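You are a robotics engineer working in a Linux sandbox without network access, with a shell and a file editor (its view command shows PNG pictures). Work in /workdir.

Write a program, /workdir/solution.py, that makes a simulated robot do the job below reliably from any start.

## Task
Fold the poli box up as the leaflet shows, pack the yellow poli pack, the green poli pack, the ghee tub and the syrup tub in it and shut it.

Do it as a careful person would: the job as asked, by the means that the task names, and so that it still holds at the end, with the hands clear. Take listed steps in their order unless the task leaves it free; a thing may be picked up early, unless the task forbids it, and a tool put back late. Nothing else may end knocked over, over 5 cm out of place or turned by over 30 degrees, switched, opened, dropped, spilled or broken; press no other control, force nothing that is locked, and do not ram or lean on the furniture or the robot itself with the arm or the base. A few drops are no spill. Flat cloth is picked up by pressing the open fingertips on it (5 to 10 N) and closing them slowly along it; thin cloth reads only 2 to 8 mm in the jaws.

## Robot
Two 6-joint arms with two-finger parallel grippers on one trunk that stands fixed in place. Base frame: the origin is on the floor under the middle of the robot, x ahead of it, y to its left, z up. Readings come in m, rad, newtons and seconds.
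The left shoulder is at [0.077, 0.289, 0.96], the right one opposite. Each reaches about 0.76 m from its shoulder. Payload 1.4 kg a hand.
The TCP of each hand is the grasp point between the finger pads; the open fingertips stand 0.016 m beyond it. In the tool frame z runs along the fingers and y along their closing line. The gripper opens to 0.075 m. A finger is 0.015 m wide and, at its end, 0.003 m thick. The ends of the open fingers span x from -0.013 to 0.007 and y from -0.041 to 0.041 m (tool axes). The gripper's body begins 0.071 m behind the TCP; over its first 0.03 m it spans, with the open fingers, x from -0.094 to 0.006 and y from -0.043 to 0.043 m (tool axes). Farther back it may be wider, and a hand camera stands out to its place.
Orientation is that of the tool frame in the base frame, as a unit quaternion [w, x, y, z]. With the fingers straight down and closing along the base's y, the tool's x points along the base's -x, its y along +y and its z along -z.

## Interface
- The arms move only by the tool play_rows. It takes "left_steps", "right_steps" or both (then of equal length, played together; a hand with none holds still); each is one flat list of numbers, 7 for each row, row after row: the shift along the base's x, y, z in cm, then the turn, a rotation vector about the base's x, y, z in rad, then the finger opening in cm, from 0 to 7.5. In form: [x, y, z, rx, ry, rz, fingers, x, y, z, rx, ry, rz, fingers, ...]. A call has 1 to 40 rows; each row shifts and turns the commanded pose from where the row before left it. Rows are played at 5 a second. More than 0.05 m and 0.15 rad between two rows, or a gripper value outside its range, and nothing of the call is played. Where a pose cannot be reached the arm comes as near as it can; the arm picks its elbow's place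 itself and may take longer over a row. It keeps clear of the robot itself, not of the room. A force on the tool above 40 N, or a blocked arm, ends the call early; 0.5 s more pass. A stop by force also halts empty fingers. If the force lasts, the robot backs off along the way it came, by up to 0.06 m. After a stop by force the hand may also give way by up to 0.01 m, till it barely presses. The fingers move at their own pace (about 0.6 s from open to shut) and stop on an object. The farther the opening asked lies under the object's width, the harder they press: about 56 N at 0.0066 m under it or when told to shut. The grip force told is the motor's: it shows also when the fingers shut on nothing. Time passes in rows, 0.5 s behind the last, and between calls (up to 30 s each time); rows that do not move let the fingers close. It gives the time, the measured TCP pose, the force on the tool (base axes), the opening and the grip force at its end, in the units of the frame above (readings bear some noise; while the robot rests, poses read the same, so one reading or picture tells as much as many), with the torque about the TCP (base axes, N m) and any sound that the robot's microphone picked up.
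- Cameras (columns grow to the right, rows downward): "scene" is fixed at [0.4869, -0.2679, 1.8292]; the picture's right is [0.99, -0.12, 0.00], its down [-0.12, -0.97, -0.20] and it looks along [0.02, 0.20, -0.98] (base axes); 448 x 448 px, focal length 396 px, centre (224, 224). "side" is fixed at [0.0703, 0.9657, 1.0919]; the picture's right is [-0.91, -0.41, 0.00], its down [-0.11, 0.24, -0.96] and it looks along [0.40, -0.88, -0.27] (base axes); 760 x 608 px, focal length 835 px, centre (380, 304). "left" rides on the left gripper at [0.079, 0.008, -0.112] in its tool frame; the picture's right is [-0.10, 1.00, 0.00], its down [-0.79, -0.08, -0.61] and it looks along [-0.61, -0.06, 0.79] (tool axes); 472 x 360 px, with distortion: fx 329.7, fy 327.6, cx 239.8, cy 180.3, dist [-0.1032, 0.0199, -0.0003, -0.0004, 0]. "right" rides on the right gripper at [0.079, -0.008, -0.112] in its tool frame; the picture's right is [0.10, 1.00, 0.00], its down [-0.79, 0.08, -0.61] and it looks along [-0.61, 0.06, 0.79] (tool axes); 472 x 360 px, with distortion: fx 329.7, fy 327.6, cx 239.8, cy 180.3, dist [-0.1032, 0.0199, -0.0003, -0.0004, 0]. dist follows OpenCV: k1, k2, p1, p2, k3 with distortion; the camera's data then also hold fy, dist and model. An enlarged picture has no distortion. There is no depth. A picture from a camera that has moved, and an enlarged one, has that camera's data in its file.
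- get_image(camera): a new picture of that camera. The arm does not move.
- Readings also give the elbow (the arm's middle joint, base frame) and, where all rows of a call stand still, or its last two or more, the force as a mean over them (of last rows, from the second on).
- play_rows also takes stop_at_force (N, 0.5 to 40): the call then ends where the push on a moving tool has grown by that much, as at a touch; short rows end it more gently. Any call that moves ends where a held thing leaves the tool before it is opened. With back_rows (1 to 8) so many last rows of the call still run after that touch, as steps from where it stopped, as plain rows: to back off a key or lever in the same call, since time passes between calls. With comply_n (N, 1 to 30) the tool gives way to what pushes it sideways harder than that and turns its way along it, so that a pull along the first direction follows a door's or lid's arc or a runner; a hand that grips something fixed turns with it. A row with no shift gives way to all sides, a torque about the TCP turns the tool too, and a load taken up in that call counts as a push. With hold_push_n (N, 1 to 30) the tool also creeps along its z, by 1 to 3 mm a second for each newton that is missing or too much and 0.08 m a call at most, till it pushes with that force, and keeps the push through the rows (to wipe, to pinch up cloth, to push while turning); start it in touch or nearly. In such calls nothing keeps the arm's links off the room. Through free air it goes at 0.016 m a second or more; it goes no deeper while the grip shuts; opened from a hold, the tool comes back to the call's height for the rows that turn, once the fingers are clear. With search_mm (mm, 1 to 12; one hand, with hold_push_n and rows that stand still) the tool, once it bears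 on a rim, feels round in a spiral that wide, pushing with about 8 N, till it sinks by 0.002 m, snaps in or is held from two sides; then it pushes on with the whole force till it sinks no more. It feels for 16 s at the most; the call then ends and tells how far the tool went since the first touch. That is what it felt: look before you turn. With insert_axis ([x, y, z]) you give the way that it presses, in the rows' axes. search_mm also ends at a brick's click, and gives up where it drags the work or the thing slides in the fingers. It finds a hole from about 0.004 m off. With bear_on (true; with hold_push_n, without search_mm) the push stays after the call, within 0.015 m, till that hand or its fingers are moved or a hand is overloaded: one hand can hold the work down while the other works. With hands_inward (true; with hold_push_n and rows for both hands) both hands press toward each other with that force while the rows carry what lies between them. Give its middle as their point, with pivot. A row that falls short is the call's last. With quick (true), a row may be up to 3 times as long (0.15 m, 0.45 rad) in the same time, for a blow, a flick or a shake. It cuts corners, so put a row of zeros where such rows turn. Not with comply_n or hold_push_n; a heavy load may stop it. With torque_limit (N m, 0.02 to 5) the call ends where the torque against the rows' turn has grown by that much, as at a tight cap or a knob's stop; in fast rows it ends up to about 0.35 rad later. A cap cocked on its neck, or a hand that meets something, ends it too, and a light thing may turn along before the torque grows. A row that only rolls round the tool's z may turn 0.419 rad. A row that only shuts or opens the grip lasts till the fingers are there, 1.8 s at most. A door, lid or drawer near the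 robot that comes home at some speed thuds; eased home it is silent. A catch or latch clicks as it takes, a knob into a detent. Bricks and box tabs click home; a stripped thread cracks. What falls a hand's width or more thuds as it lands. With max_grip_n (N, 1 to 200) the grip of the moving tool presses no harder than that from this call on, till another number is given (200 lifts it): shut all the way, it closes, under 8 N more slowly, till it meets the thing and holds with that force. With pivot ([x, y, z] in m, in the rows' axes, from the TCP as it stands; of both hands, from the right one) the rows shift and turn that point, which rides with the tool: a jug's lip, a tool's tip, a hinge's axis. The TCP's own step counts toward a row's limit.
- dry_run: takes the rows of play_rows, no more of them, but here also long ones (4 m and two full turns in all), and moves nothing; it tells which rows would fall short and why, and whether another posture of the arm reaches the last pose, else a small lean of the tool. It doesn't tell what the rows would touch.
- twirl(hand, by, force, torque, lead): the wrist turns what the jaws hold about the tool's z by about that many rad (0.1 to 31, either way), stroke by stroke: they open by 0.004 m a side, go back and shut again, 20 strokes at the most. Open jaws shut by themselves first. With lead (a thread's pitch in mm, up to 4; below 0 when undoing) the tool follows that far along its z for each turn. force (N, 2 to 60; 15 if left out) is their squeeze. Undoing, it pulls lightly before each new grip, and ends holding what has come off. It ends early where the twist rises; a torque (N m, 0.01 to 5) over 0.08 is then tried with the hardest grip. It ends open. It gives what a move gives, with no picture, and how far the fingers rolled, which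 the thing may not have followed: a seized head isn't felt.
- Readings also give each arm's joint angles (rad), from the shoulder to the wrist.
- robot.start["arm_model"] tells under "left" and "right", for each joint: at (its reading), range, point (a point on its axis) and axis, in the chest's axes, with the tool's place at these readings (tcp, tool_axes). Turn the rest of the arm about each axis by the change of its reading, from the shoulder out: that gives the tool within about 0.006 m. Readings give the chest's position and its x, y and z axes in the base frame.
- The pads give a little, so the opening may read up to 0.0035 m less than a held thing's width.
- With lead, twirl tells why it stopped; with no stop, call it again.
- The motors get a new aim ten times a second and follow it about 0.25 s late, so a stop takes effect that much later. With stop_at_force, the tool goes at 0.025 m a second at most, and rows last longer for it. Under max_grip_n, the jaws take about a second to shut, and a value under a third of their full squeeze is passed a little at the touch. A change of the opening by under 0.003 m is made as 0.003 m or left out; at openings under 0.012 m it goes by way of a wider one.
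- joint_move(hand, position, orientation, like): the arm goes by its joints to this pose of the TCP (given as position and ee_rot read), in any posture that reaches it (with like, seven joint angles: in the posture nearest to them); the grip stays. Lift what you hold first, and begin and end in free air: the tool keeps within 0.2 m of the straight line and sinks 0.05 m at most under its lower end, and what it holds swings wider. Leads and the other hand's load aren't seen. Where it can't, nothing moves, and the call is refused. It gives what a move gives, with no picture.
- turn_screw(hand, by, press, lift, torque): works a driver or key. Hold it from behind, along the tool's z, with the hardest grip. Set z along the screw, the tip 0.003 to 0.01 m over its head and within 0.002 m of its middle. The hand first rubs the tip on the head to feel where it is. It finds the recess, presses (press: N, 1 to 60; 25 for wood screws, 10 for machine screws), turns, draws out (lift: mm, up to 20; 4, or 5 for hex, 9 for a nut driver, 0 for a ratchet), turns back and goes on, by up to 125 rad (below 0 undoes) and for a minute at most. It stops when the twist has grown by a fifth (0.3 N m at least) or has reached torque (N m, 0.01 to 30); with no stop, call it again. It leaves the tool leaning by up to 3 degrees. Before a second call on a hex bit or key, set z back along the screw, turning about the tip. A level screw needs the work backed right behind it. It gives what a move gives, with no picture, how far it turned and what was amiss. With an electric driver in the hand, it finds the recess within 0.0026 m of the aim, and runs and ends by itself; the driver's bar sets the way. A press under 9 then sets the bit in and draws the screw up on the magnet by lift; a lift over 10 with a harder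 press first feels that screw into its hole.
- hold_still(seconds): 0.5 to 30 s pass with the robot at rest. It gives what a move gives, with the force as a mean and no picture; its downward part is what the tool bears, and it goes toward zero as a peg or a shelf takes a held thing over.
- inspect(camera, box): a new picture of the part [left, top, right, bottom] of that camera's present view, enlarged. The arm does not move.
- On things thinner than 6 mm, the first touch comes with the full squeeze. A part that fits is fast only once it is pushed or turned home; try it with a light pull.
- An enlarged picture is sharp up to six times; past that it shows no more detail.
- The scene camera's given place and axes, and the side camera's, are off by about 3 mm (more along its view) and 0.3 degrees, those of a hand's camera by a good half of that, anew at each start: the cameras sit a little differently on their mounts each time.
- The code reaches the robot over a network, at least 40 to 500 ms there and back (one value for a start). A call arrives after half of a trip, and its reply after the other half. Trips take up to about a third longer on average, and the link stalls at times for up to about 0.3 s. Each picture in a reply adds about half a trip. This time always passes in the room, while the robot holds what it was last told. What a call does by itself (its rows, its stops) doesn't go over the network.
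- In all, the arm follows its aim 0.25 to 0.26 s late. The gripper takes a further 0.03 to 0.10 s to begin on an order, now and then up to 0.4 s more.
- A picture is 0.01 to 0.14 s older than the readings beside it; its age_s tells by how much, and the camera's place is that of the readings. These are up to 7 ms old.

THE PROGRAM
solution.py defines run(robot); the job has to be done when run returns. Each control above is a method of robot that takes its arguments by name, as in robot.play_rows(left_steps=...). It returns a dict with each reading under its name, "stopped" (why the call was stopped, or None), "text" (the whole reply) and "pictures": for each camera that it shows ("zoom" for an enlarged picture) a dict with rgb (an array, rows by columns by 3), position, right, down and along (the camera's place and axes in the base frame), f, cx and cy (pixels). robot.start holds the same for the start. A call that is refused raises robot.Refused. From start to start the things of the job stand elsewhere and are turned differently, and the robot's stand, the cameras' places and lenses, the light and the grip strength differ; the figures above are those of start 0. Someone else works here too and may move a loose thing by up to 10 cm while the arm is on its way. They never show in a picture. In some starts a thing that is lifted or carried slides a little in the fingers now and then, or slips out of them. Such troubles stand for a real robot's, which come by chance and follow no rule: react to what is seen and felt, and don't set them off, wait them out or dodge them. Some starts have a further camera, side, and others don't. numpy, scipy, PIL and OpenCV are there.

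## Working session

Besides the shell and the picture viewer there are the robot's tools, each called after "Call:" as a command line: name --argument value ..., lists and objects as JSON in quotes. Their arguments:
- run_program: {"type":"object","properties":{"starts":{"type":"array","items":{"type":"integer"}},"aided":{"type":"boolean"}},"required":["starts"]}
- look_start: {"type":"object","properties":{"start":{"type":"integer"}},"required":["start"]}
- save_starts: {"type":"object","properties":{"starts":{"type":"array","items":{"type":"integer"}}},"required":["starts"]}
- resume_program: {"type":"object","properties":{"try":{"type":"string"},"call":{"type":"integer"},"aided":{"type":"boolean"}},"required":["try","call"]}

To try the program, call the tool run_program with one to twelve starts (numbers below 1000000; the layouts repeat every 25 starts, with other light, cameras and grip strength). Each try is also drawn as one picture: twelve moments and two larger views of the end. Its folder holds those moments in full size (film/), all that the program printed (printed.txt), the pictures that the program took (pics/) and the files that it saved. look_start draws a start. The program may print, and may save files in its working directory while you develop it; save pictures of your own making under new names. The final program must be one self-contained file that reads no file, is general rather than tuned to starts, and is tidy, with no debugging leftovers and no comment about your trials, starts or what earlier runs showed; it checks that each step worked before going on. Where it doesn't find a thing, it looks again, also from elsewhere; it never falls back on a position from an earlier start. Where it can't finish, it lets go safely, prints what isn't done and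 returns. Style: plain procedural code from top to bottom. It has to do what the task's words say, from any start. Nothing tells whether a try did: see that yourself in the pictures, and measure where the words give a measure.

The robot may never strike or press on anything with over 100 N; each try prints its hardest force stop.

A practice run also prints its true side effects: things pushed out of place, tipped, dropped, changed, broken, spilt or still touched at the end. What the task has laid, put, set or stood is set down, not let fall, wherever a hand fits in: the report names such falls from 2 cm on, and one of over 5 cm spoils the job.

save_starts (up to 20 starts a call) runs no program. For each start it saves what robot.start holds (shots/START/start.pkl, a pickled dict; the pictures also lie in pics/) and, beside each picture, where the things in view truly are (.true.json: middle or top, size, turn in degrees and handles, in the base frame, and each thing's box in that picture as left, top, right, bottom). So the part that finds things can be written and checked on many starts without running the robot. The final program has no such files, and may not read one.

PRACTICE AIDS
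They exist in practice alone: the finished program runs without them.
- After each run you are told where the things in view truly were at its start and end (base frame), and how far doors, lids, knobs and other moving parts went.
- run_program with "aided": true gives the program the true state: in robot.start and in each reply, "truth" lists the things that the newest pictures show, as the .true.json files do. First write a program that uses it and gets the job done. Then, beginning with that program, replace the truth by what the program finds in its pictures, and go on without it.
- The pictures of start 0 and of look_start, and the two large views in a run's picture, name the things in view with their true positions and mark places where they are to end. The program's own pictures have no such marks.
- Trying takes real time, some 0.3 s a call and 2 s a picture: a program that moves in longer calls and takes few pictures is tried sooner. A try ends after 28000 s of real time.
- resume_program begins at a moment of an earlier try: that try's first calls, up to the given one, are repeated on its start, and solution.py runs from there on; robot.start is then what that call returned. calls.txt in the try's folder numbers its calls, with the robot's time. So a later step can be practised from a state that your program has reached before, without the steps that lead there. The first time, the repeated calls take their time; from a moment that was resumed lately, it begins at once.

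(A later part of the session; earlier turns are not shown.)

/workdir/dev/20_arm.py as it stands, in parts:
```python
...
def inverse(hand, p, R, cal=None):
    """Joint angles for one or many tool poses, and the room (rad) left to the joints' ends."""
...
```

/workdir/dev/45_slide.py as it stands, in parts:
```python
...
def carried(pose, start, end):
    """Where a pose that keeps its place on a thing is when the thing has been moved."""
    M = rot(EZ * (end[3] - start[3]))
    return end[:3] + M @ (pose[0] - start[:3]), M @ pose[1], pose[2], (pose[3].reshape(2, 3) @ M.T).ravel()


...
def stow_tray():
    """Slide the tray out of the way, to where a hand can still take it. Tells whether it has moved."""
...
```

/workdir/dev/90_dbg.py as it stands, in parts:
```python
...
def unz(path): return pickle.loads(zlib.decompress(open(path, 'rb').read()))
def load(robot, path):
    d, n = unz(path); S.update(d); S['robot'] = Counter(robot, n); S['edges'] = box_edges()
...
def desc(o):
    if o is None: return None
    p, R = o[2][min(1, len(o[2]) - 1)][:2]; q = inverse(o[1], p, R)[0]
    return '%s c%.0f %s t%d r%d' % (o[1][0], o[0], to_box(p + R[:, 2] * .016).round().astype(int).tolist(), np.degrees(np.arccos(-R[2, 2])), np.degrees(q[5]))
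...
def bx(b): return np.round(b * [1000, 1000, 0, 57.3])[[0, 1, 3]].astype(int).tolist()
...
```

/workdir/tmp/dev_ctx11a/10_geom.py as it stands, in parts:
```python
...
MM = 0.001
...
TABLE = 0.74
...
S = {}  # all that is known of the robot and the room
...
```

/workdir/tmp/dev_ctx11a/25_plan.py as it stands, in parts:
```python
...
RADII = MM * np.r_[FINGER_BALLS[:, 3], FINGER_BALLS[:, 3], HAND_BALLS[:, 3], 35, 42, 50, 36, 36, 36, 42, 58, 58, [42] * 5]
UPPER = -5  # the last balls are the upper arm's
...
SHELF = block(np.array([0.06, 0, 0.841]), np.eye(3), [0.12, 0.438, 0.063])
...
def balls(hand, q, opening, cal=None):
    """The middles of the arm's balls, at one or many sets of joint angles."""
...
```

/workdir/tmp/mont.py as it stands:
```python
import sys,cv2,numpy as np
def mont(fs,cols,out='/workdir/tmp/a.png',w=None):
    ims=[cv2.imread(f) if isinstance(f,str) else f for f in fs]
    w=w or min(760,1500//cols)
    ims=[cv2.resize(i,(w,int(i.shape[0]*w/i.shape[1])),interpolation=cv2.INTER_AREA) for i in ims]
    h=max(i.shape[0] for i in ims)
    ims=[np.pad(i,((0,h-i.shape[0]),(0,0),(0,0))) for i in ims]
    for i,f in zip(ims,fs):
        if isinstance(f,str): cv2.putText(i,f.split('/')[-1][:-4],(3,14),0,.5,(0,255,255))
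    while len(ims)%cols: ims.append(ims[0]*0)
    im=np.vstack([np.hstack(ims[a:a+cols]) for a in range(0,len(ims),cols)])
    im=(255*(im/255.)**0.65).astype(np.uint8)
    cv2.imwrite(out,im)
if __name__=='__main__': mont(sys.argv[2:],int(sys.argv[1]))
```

View /workdir/tmp/a.png

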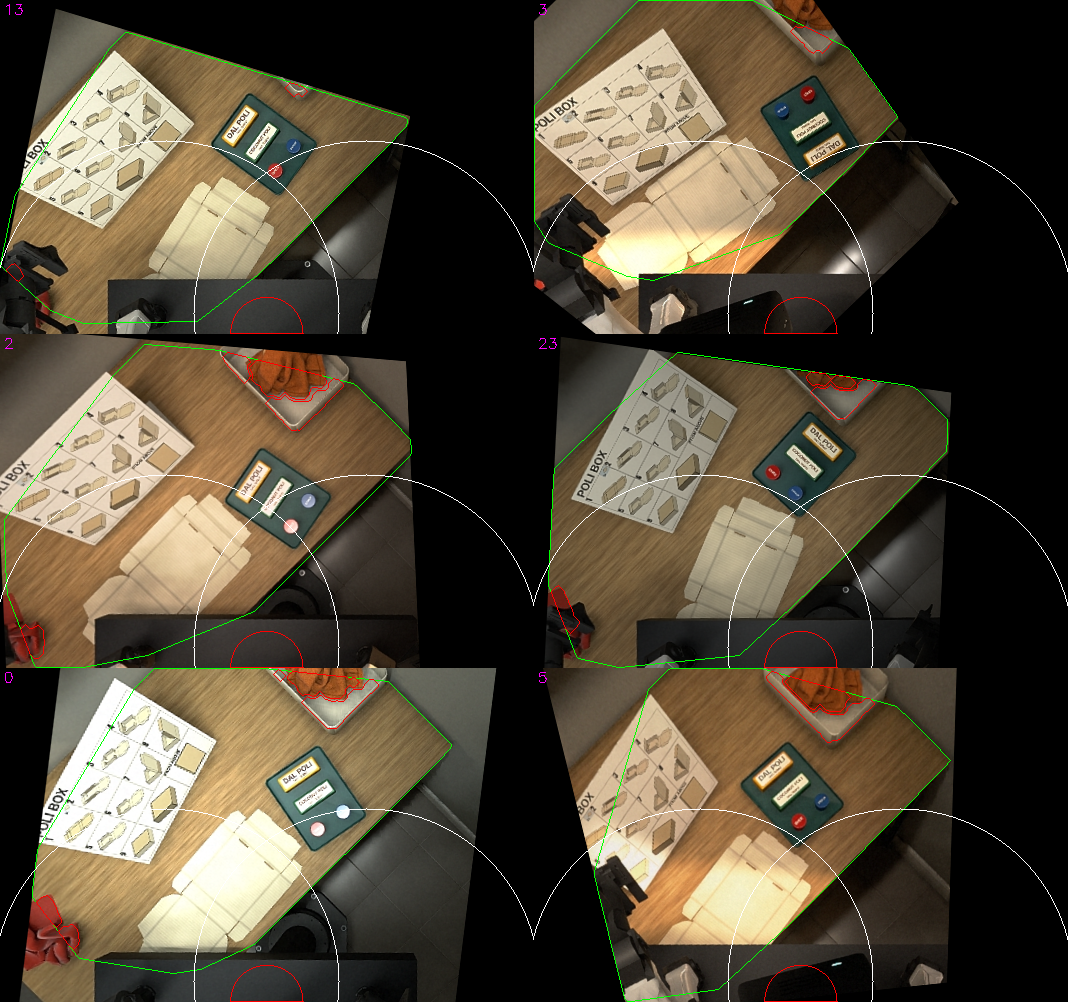

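```bash
cd /workdir && cat > tmp/ops.py <<'E'
import sys,re,glob
op=sys.argv[1]
for f in sorted(sum([glob.glob(f'/workdir/runs/{r}_start*/log.txt') for r in sys.argv[2:]],[])):
    L=[l.rstrip() for l in open(f) if 'hardest press' not in l or 'stopped' in l]
    for k,l in enumerate(L):
        if re.match(op,l):
            j=k+1
            while j<len(L) and not L[j].startswith('@'): j+=1
            B=L[k+1:j]; r=[i for i,x in enumerate(B) if x.startswith('  ready')]
            if not r: continue
            rest=B[r[-1]+1:]; see=[x for x in rest if 'see box' in x]; sb=[x[9:60] for x in rest if x.startswith('setback')]
            s=re.sub(r' +see box #\d+| err\[[^]]*\]| .[FB]E=-\d+(\(-?\d+\))?','',see[-1]) if see else ''
            print(f.split('/')[3].replace('_start','/'),l.split()[1][:6] if len(l.split())>1 else '',re.sub(r' cpu.*|merit |, ',lambda m:',' if m[0]==', ' else '',B[r[-1]][8:]),'|',s.replace(', ',',')[:60],*sb)
E
python3 tmp/ops.py lift_side 080 082
```

```text
080/0 RS=87 [373,93,49] 46 l c10 [100,-5,23] t33 r-21 r c13 [-55,-20,7] t35 r77 |  q0.98  d[-8,-14,-2] RS=103
080/0 LS=87 [364,77,47] 21 r c12 [-100,-65,23] t33 r62 l c5 [15,-20,7] t35 r33 |  q0.96  d[-10,8,1] LS=84
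080/1 RS=87 [381,157,7] 39 l c10 [100,-5,23] t33 r97 r c6 [-15,-55,7] t35 r36 |  q0.99  d[-11,-10,0] RS=83
080/16 RS=87 [390,187,33] 34 l c12 [100,65,23] t33 r104 r c7 [-35,20,6] t21 r81 |  q0.81  d[-43,-27,3] RS=77 RFE=13 stopped in row 33 (right hand): the force on the to
080/16 RS=87 [348,160,36] 46 l c6 [57,29,33] t15 r-37 r c7 [-15,-55,7] t35 r80 |  q1.00  d[-9,-13,-1] RS=84
080/16 LS=87 [412,105,34] 28 r c11 [-100,40,23] t33 r99 l c7 [15,85,7] t35 r71 |  q1.00  d[-1,13,4] LS=10
080/16 LS=87 [409,116,39] -inf r c11 [-100,40,23] t33 r94 l c7 [15,85,7] t35 r70 |  q1.00  d[-10,7,1] LS=83
080/7 RS=87 [363,-163,1] 39 r c11 [100,40,23] t33 r96 l c7 [-15,85,7] t35 r79 |  q1.00  d[-12,14,-1] RS=82
080/7 LS=87 [390,-54,-19] 28 l c11 [-100,30,23] t33 r105 r c6 [35,-20,6] t21 r-6 |  q0.99  d[10,-5,-4] LS=20 LBE=1
080/7 LS=87 [399,-60,-23] 23 l c11 [-93,30,25] t33 r98 r c6 [35,-20,6] t21 r-6 |  q0.97  d[-4,-3,-1] LS=83
082/0 RS=88 [373,92,49] 46 l c10 [100,-5,23] t33 r-21 r c13 [-55,-20,7] t35 r77 |  q1.00  d[-9,-14,-2] RS=95
082/0 LS=88 [363,77,47] -inf r c12 [-100,-65,23] t33 r62 l c5 [15,-20,7] t35 r33 |  q0.90  d[9,12,4] LS=71 LFE=0 LBE=0 stopped in row 37 (left hand): the force on the too
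082/0 LS=88 [352,109,21] 33 r c12 [-61,-65,36] t30 r105 l c3 [15,20,6] t21 r-7 |  q1.00  d[-1,2,1] LS=85
082/1 RS=88 [380,157,6] 37 l c11 [100,30,23] t33 r92 r c5 [-15,-20,7] t35 r36 |  q1.00  d[-10,-10,0] RS=85
082/1 RS=88 [370,147,6] 43 l c12 [52,65,33] t30 r87 r c4 [-15,-20,6] t21 r84 |  q1.00  d[-10,-12,0] RS=86
082/1 LS=88 [361,178,186] 38 l c10 [-100,5,23] t33 r94 r c6 [15,55,7] t35 r36 |  q1.00  d[-13,-14,2] LS=89
082/10 LS=88 [442,90,-13] 26 l c11 [-100,-40,23] t33 r96 r c8 [35,-85,6] t21 r35 |  q1.00  d[-2,-4,-1] LS=88
082/10 RS=88 [347,167,-4] 27 l c11 [100,-40,23] t33 r93 r c7 [-15,-85,7] t35 r77 |  q1.00  d[-12,-17,-1] RS=95
082/13 RS=88 [292,231,62] 43 l c6 [100,-29,22] t21 r-31 r c14 [-55,-85,7] t35 r79 |  q1.00  d[0,0,0] RS=30
082/13 RS=88 [292,245,69] 50 l c2 [86,-70,28] t11 r-24 r c14 [-55,-85,7] t35 r80 |  q1.00  d[-5,-12,-2] RS=34
082/13 RS=88 [287,233,67] 47 l c2 [86,-70,28] t10 r-23 r c14 [-55,-85,7] t35 r80 |  q1.00  d[-8,-18,-4] RS=32
082/13 RS=88 [335,123,59] 43 l c2 [90,-70,25] t13 r-15 r c14 [-55,-85,7] t35 r84 |  q1.00  d[0,0,0] RS=25 RBE=1 stopped in row 15 (right hand): the arm was blocked
082/13 LS=88 [323,109,59] 39 r c7 [-100,-64,22] t21 r63 l c10 [55,-20,6] t21 r31 |  q0.99  d[-1,4,1] LS=91
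082/13 RS=88 [322,113,60] 20 l c2 [90,-70,24] t13 r-13 r c8 [-35,-55,7] t35 r-40 |  q1.00  d[-10,-17,-3] LS=85 RS=87
082/2 LS=88 [362,145,42] 40 r c11 [-100,-30,23] t33 r84 l c6 [35,20,6] t21 r31 |  q1.00  d[0,4,1] LS=86
082/2 RS=88 [362,148,43] 12 l c10 [100,-5,23] t33 r-36 r c9 [-35,-55,7] t35 r35 |  q1.00  d[-10,-12,-1] RS=96
082/23 RS=88 [303,175,67] 43 l c1 [99,-35,20] t14 r-20 r c14 [-55,-85,7] t35 r84 |  q1.00  d[0,0,0] RS=9 RFE=3 RBE=4 stopped in row 14 (right hand): the arm was blocked
082/23 LS=88 [443,45,61] 11 r c5 [-100,-6,22] t21 r64 l c13 [55,55,7] t35 r33 |  q0.98  d[-2,13,5] LS=20 LFE=0
082/23 RS=88 [448,139,71] 54 l c0 [99,0,20] t14 r-14 r c13 [-55,20,7] t35 r90 |  q0.97  d[0,0,0] RS=15 RFE=9 RBE=5 stopped in row 14 (right hand): the arm was blocked
082/23 LS=88 [469,35,67] 12 r c2 [-92,70,22] t14 r57 l c14 [55,85,7] t35 r33 |  q0.99  d[-9,10,2] LS=93
082/23 RS=88 [377,166,208] 25 r c10 [104,-5,24] t33 r111 l c7 [-15,-55,7] t35 r69 |  q1.00  d[-7,4,2] RS=90
082/3 RS=88 [396,181,32] 35 l c6 [100,29,22] t21 r-55 r c13 [-55,-20,7] t35 r79 |  q0.99  d[-11,-11,2] RS=93
082/5 RS=88 [305,165,52] -15 l c1 [99,-35,20] t14 r-28 r c14 [-55,-85,7] t35 r78 |  q0.96  d[-15,-17,0] RS=94
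082/5 LS=88 [386,106,31] 24 r c10 [-100,5,23] t33 r99 l c7 [15,55,7] t35 r71 |  q0.94  d[-1,12,4] LS=14
082/5 LS=88 [402,117,35] 35 r c11 [-97,40,23] t33 r99 l c7 [15,85,7] t35 r70 |  q0.87  d[-9,6,1] LS=97
```

```bash
cd /workdir && export OMP_NUM_THREADS=1 && grep -m3 -A8 'forearm' runs/082_start2/log.txt | cut -c1-420 | head -n 14; cat > tmp/t39.py <<'E'
exec(open('/workdir/tmp/pv.py').read())
d,n=unz('runs/082_start2/state_47.pkz'); S.update(d); S['angles']['right side']=7.
class Stop(Exception): pass
def drag(name,option,path):
    hand=option[1]; print(desc(option),len(path),option[0])
    for b in path:
        pose=carried(option[2][1],path[0],b); q,room=inverse(hand,*pose[:2]); B=balls(hand,q,0.)
        A,bb=SHELF; d=((A@B.T-bb[:,None]).max(0)-RADII)/MM; k=d[:UPPER].argmin()
        print(bx(b),np.degrees(q).round(),'shelf',d[k].round(),k-len(RADII),(B[k]*1000).round(),'upper',d[UPPER:].round(),'low',((B[-14:-5,2]-RADII[-14:-5]-TABLE)*1000).round().min())
    raise Stop
try: stow_tray()
except Stop: pass
E
python3 tmp/t39.py
```

```text
   >> 54 move/_/g/drag ['the right forearm leant on something, up to 43 N', 'hardest press of base, trunk or arm so far: 43 N', 'stopped in row 3 (right hand): the arm was blocked (forearm on something outside); the commanded pose is now the measured one']
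setback: stopped in row 3 (right hand): the arm was blocked (forearm on something outside); the commanded pose is now the measured one
   >> 55 move/_/g/let_go ['the right forearm leant on something, up to 9 N', 'hardest press of base, trunk or arm so far: 43 N']
   >> 56 let_go/recover/attempt/_ ['the right forearm leant on something, up to 11 N', 'hardest press of base, trunk or arm so far: 43 N']
   >> 57 move/_/g/let_go ['the right forearm leant on something, up to 11 N', 'hardest press of base, trunk or arm so far: 43 N']
   >> 58 travel/park/let_go/recover ['the right forearm leant on something, up to 20 N', 'hardest press of base, trunk or arm so far: 43 N', 'stopped in row 5 (right hand): the arm was blocked; the commanded pose is now the measured one']
while drawing back: stopped in row 5 (right hand): the arm was blocked; the commanded pose is now the measured one
   >> 59 move/_/g/let_go ['hardest press of base, trunk or arm so far: 43 N']
   >> 60 let_go/recover/attempt/_ ['hardest press of base, trunk or arm so far: 43 N']
   >> 61 move/_/g/let_go ['the right forearm leant on something, up to 6 N', 'hardest press of base, trunk or arm so far: 43 N']
   >> 62 travel/park/let_go/recover ['hardest press of base, trunk or arm so far: 43 N']
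  slide tray [496, -43, 56] -> [656, -283, 126]
r c7 [-208, -281, 8] t42 r76 11 7.0
[496, -43, 56] [ 45.  34. 121.  16. 131.  76.] shelf 37.0 -17 [241. -24. 786.] upper [203. 148.  93.  38. -17.] low 138.0
[496, -63, 56] [ 43.  31. 126.  12. 130.  73.] shelf 37.0 -17 [241. -44. 786.] upper [208. 152.  95.  38. -18.] low 138.0
[516, -83, 66] [ 32.  29. 134.  -9. 123.  48.] shelf 58.0 -17 [ 262. -108.  786.] upper [214. 156.  97.  39. -19.] low 138.0
[536, -103, 76] [ 20.  29. 136. -21. 112.  27.] shelf 85.0 -12 [ 315. -200.  964.] upper [213. 155.  97.  39. -19.] low 138.0
[556, -123, 86] [ 10.  33. 131. -24.  99.  11.] shelf 104.0 -10 [ 317. -251. 1044.] upper [206. 150.  94.  38. -18.] low 138.0
[576, -143, 96] [  2.  37. 121. -20.  87.  -3.] shelf 131.0 -9 [ 330. -289. 1071.] upper [196. 143.  90.  37. -16.] low 138.0
[576, -163, 106] [ -5.  41. 113. -14.  77. -15.] shelf 135.0 -9 [ 351. -320. 1068.] upper [186. 136.  86.  36. -14.] low 138.0
[596, -183, 116] [ -9.  50.  94.  -0.  68. -27.] shelf 143.0 -8 [ 365. -345. 1088.] upper [163. 119.  76.  33. -10.] low 138.0
[616, -203, 126] [-11.  62.  69.  18.  61. -39.] shelf 133.0 -7 [ 361. -359. 1095.] upper [124.  92.  60.  29.  -3.] low 138.0
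[616, -223, 126] [-14.  63.  66.  21.  60. -41.] shelf 130.0 -7 [ 361. -371. 1092.] upper [120.  89.  59.  28.  -3.] low 138.0
[636, -243, 126] [-15.  70.  52.  29.  59. -43.] shelf 109.0 -6 [ 320. -369. 1071.] upper [94. 71. 48. 25.  2.] low 138.0
```

```bash
cd /workdir && sed -n '46,66p' runs/082_start2/calls.txt | tr '\n' ';'; ls runs/082_start2/pics | sed -n '60,90p' | grep png | tr '\n' ' '; ls runs/082_start2/film; grep -n -A22 'forearm' runs/082_start2/log.txt | grep -v 'hardest' | head -n 12 | cut -c1-200
```

```text
46 141.6 s play_rows;47 141.9 s inspect;48 154.2 s play_rows;49 154.5 s inspect;50 155.6 s play_rows;51 158.3 s play_rows;52 160.1 s play_rows;53 168.9 s play_rows;54 170.5 s play_rows;55 171.5 s play_rows;56 172.9 s play_rows;57 174.5 s play_rows;58 176.2 s play_rows;59 177.4 s play_rows;60 179.0 s play_rows;61 180.5 s play_rows;62 189.6 s play_rows;63 190.6 s joint_move;64 190.8 s inspect;65 191.2 s inspect;66 192.6 s inspect;089_zoom.png 092_zoom.png 101_zoom.png 104_zoom.png 111_zoom.png 114_zoom.png 123_zoom.png 124_zoom.png 127_zoom.png 140_zoom.png 142_zoom.png 149_zoom.png 152_zoom.png 165_zoom.png 168_zoom.png 182_zoom.png 00_0s.png
01_32s.png
02_88s.png
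03_154s.png
04_231s.png
05_383s.png
06_543s.png
07_842s.png
08_993s.png
09_1168s.png
10_1455s.png
11_1628s.png
18:setback: stopped in row 3 (right hand): the arm was blocked (forearm on something outside); the commanded pose is now the measured one
23-while drawing back: stopped in row 5 (right hand): the arm was blocked; the commanded pose is now the measured one
29-    see tray #64 q0.06 NO d[0, 0, 0]
30-    see tray #65 WIDE q0.45  d[135, -142, -19]
31-    see tray #66 q0.44  d[-1, 1, 0]
32-    see box #67 q1.00  d[0, 0, 0] err[-1, 0, 0] RS=11 RFE=-1 RBE=1
33-@67 done t=191 real=144
34-pry 
35-  slide box [308, 236, 46] -> [388, 236, 46]
40-      drag lag [ 2  2 -1] F [-3  1 -9]
45-    see box #77 q1.00  d[-23, 3, 1] err[-1, 0, 0] 
46-  ready [365, 239, 47] merit 68 l c2 [-112, -55, 1] t3 r-6 None cpu 1
```

View /workdir/runs/082_start2/film.png

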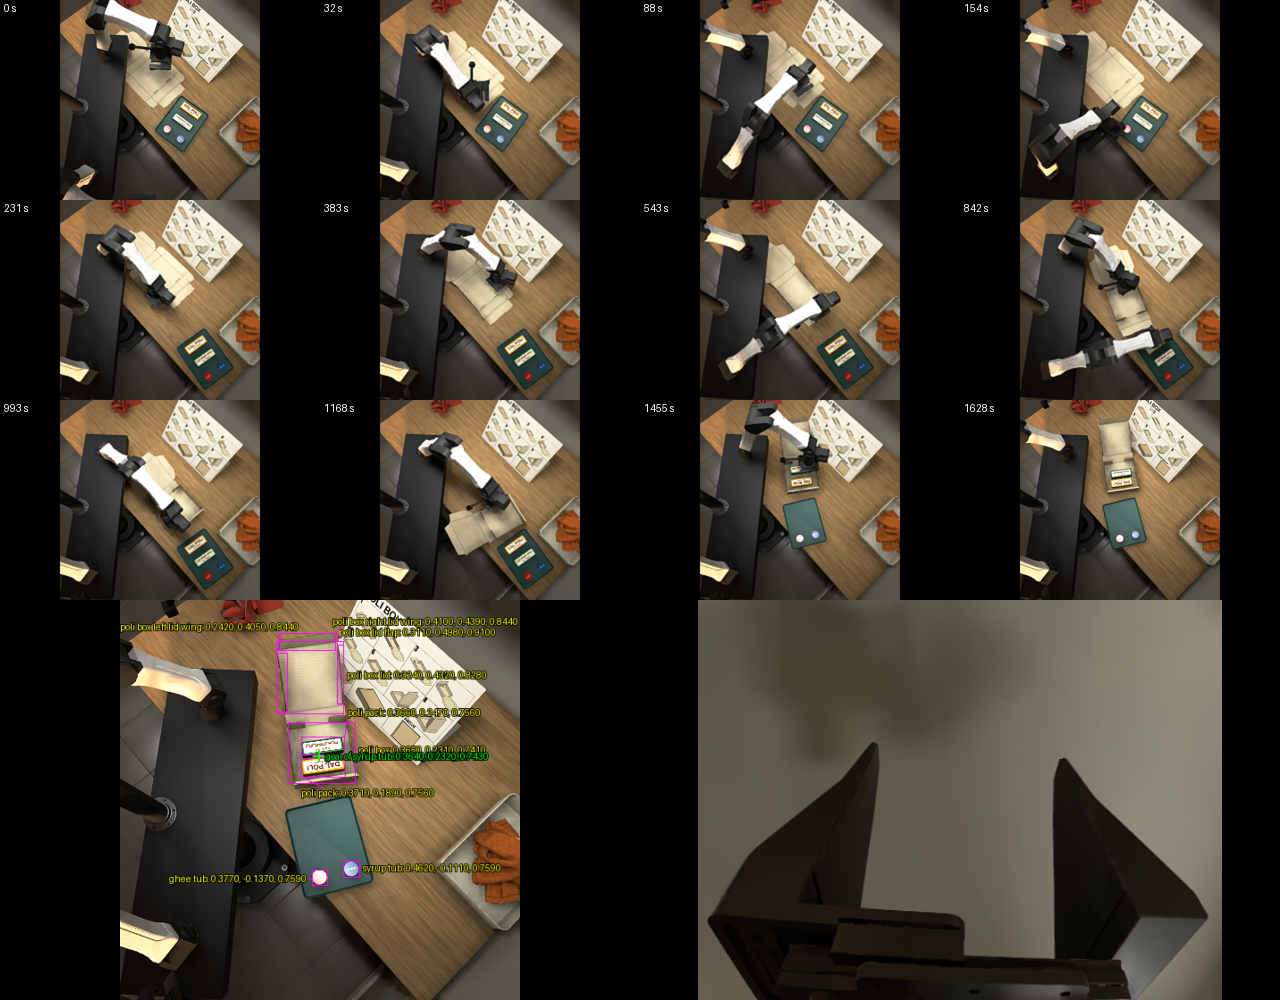

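```bash
cd /workdir && python3 - <<'E'
import pickle,numpy as np
for i in range(25):
    s=pickle.load(open(f'shots/{i}/start.pkl','rb'))['pictures']
    print(i,np.round(s['scene']['position'],2),np.round(s['side']['position'],2) if 'side' in s else None,end=' | ')
E
ls runs/082_start2/pics/*.png | head -n 60 | tail -n 42 | tr '\n' ' ' | sed 's/runs.082_start2.pics.//g'; python3 tmp/mont.py 4 runs/082_start2/pics/000_*.png $(ls runs/082_start2/pics/*_right.png | tail -n 2) $(ls runs/082_start2/pics/*_left.png | tail -n 2)
```

```text
0 [ 0.49 -0.27  1.83] [0.07 0.97 1.09] | 1 [ 0.69 -0.11  1.88] [-0.1   0.86  1.1 ] | 2 [ 0.39 -0.19  1.85] [0.07 1.02 1.28] | 3 [-0.   -0.17  2.19] [0.13 1.   1.29] | 4 [0.66 0.25 1.78] [0.08 1.04 1.11] | 5 [-0.03  0.04  2.12] [-0.11  0.94  1.14] | 6 [ 0.37 -0.32  1.8 ] [0.08 0.95 1.18] | 7 [ 0.1  -0.32  1.78] [0.26 0.71 1.04] | 8 [ 0.29 -0.39  1.85] [0.26 0.74 1.17] | 9 [ 0.26 -0.21  1.88] [0.09 0.95 1.18] | 10 [0.25 0.25 1.82] [0.31 1.07 1.18] | 11 [ 0.13 -0.19  1.87] [0.2  1.03 1.26] | 12 [0.86 0.16 2.2 ] [0.39 1.02 1.21] | 13 [ 0.21 -0.21  2.12] [-0.29  1.22  1.34] | 14 [ 0.39 -0.47  1.73] [0.1  1.05 1.23] | 15 [0.51 0.13 1.81] [ 0.38 -0.71  1.17] | 16 [ 0.17 -0.29  1.81] [0.18 1.   1.12] | 17 [ 0.48 -0.3   1.84] [0.09 0.88 1.11] | 18 [0.63 0.11 1.78] [0.07 0.98 1.07] | 19 [ 0.25 -0.15  1.8 ] [-0.01  0.84  1.19] | 20 [ 0.15 -0.07  1.77] [-0.03  1.29  1.43] | 21 [ 0.29 -0.2   1.77] [ 0.41 -0.77  1.24] | 22 [ 0.25 -0.16  1.9 ] [-0.34  0.53  2.  ] | 23 [ 0.32 -0.29  2.24] [0.1  1.07 1.13] | 24 [ 0.37 -0.08  1.93] [-0.44  0.39  1.59] | 047_right.png 049_right.png 052_zoom.png 053_zoom.png 054_zoom.png 057_zoom.png 065_zoom.png 068_zoom.png 086_zoom.png 087_zoom.png 088_zoom.png 089_zoom.png 092_zoom.png 101_zoom.png 104_zoom.png 111_zoom.png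 114_zoom.png 123_zoom.png 124_zoom.png 127_zoom.png 140_zoom.png 142_zoom.png 149_zoom.png 152_zoom.png 165_zoom.png 168_zoom.png 182_zoom.png 185_zoom.png 199_zoom.png 201_zoom.png 210_zoom.png 212_zoom.png 227_zoom.png 229_zoom.png 237_zoom.png 239_zoom.png 254_zoom.png 256_zoom.png 265_zoom.png 268_zoom.png 276_zoom.png 278_zoom.png 
```

View /workdir/tmp/a.png

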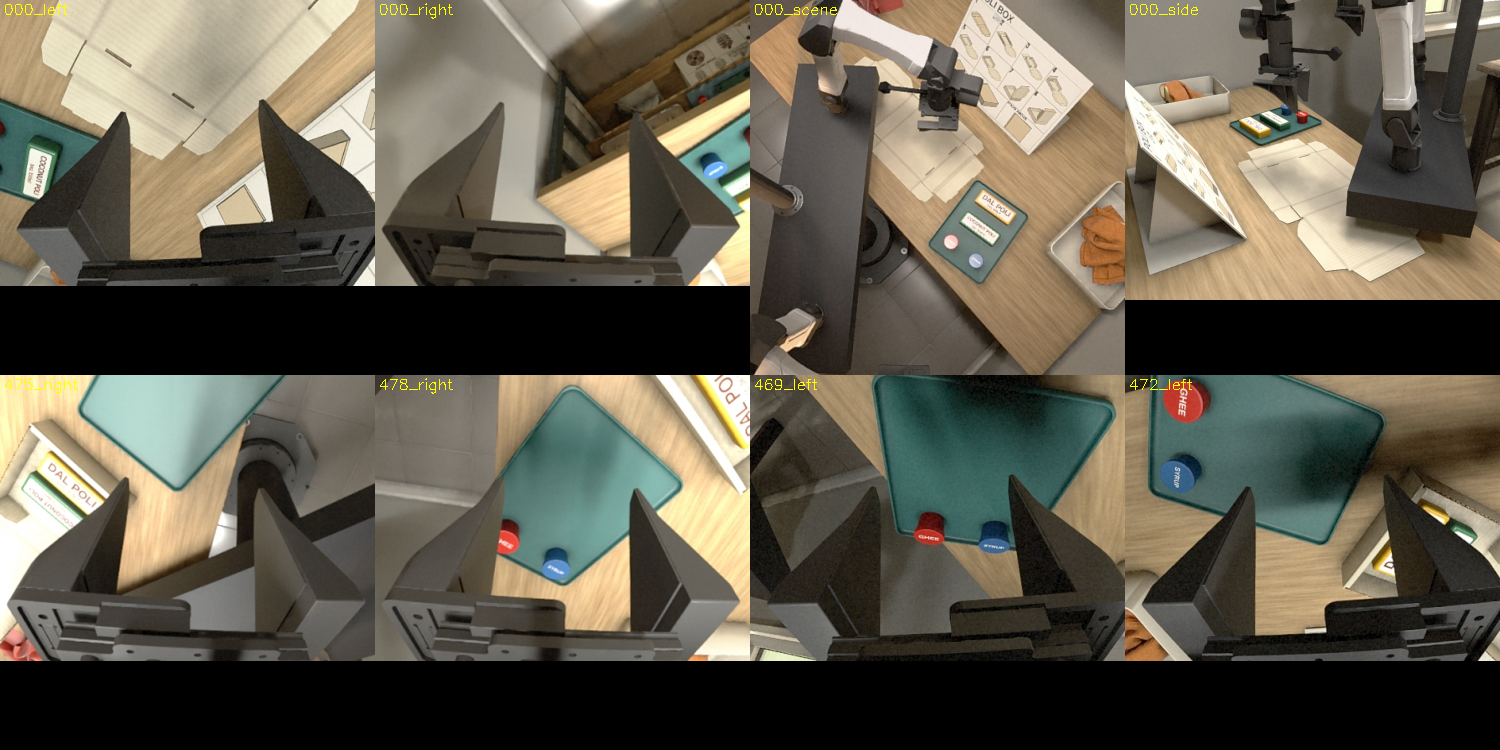

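```bash
cd /workdir && python3 - <<'E'
import cv2,numpy as np
a=cv2.imread('runs/082_start2/film/11_1628s.png'); print(a.shape)
H=a.shape[0]; c=a[int(H*.72):,:int(H*.7)]; c=cv2.resize(c,None,fx=900/c.shape[1],fy=900/c.shape[1],interpolation=cv2.INTER_CUBIC)
c=(255*(c/255.)**.5).astype(np.uint8)
s=cv2.imread('runs/082_start2/pics/000_side.png'); s=cv2.resize(s,(900,720)); s=(255*(s/255.)**.7).astype(np.uint8)
cv2.imwrite('tmp/a.png',np.vstack([c,s[:450]]))
E
python3 - <<'E'
import pickle,numpy as np
s=pickle.load(open('/workdir/shots/2/start.pkl','rb')); print(s['right_position'],s['right_joint angles'],s['right_elbow']); print(s['text'][:1500])
E
```

```text
(400, 640, 3)
[0.286, -0.4269, 0.9959] [-0.433, 0.094, 0.0, 1.665, 1.377, 1.583, -0.429] [0.1009, -0.319, 1.2231]
t: 0.0
left_position: [0.3212, 0.2288, 0.9517]
left_ee_rot: [-0.002, 0.0, 1.0, -0.002]
left_wrist_force: [0.3, 0.0, 0.8]
left_moment: [0.02, -0.02, -0.02]
left_finger_gap: 0.075
left_finger_force: 0.0
left_joint angles: [0.227, 0.164, 0.0, 1.759, 1.218, 1.566, 0.227]
left_elbow: [0.122, 0.286, 1.2199]
right_position: [0.286, -0.4269, 0.9959]
right_ee_rot: [0.001, 0.002, 1.0, -0.007]
right_wrist_force: [-0.2, 0.2, -0.1]
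right_moment: [-0.02, 0.0, 0.0]
right_finger_gap: 0.075
right_finger_force: 0.0
right_joint angles: [-0.433, 0.094, 0.0, 1.665, 1.377, 1.583, -0.429]
right_elbow: [0.1009, -0.319, 1.2231]
chest position: [0.0001, -0.0001, 0.96]
chest axes: [[1.0, 0.0, 0.0], [0.0, 1.0, 0.0], [0.0, 0.0, 1.0]]
```

View /workdir/tmp/a.png

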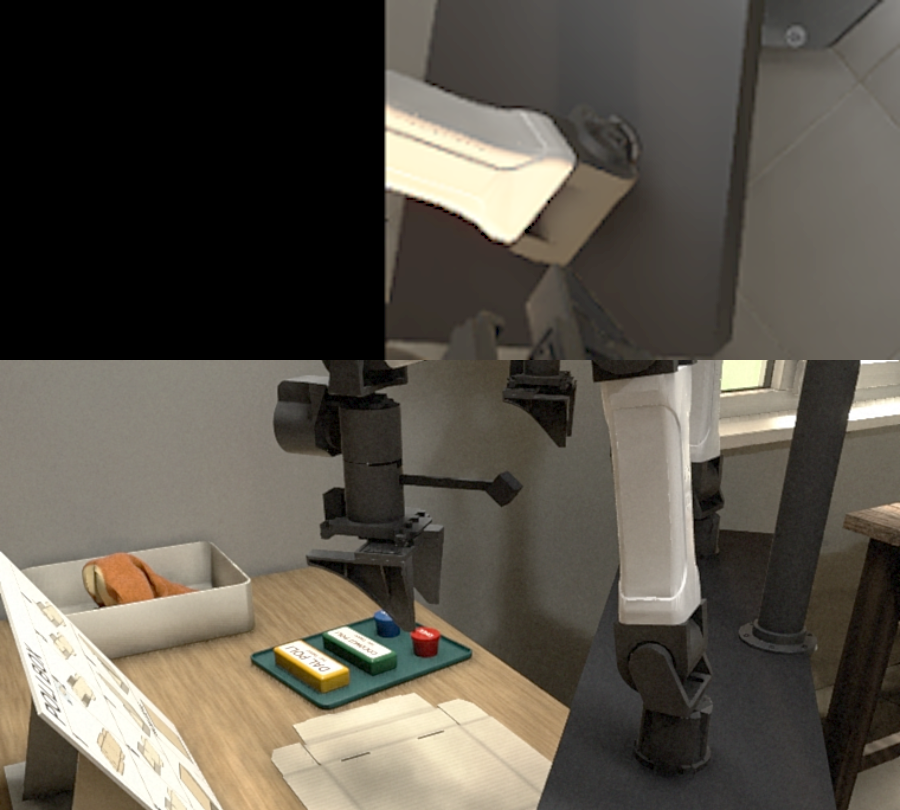

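```bash
cd /workdir; wc -l dev/*.py
```

```text
   150 dev/10_geom.py
   214 dev/20_arm.py
   227 dev/25_plan.py
   135 dev/30_see.py
   150 dev/40_cal.py
   197 dev/42_room.py
   305 dev/44_track.py
   267 dev/45_slide.py
   121 dev/50_fold.py
    94 dev/52_pry.py
   158 dev/55_fold2.py
    95 dev/57_lid.py
   133 dev/60_pack.py
   108 dev/65_shut.py
    53 dev/70_run.py
   113 dev/90_dbg.py
    41 dev/base0.py
    20 dev/kin.py
     2 dev/outline.py
  2583 total
```

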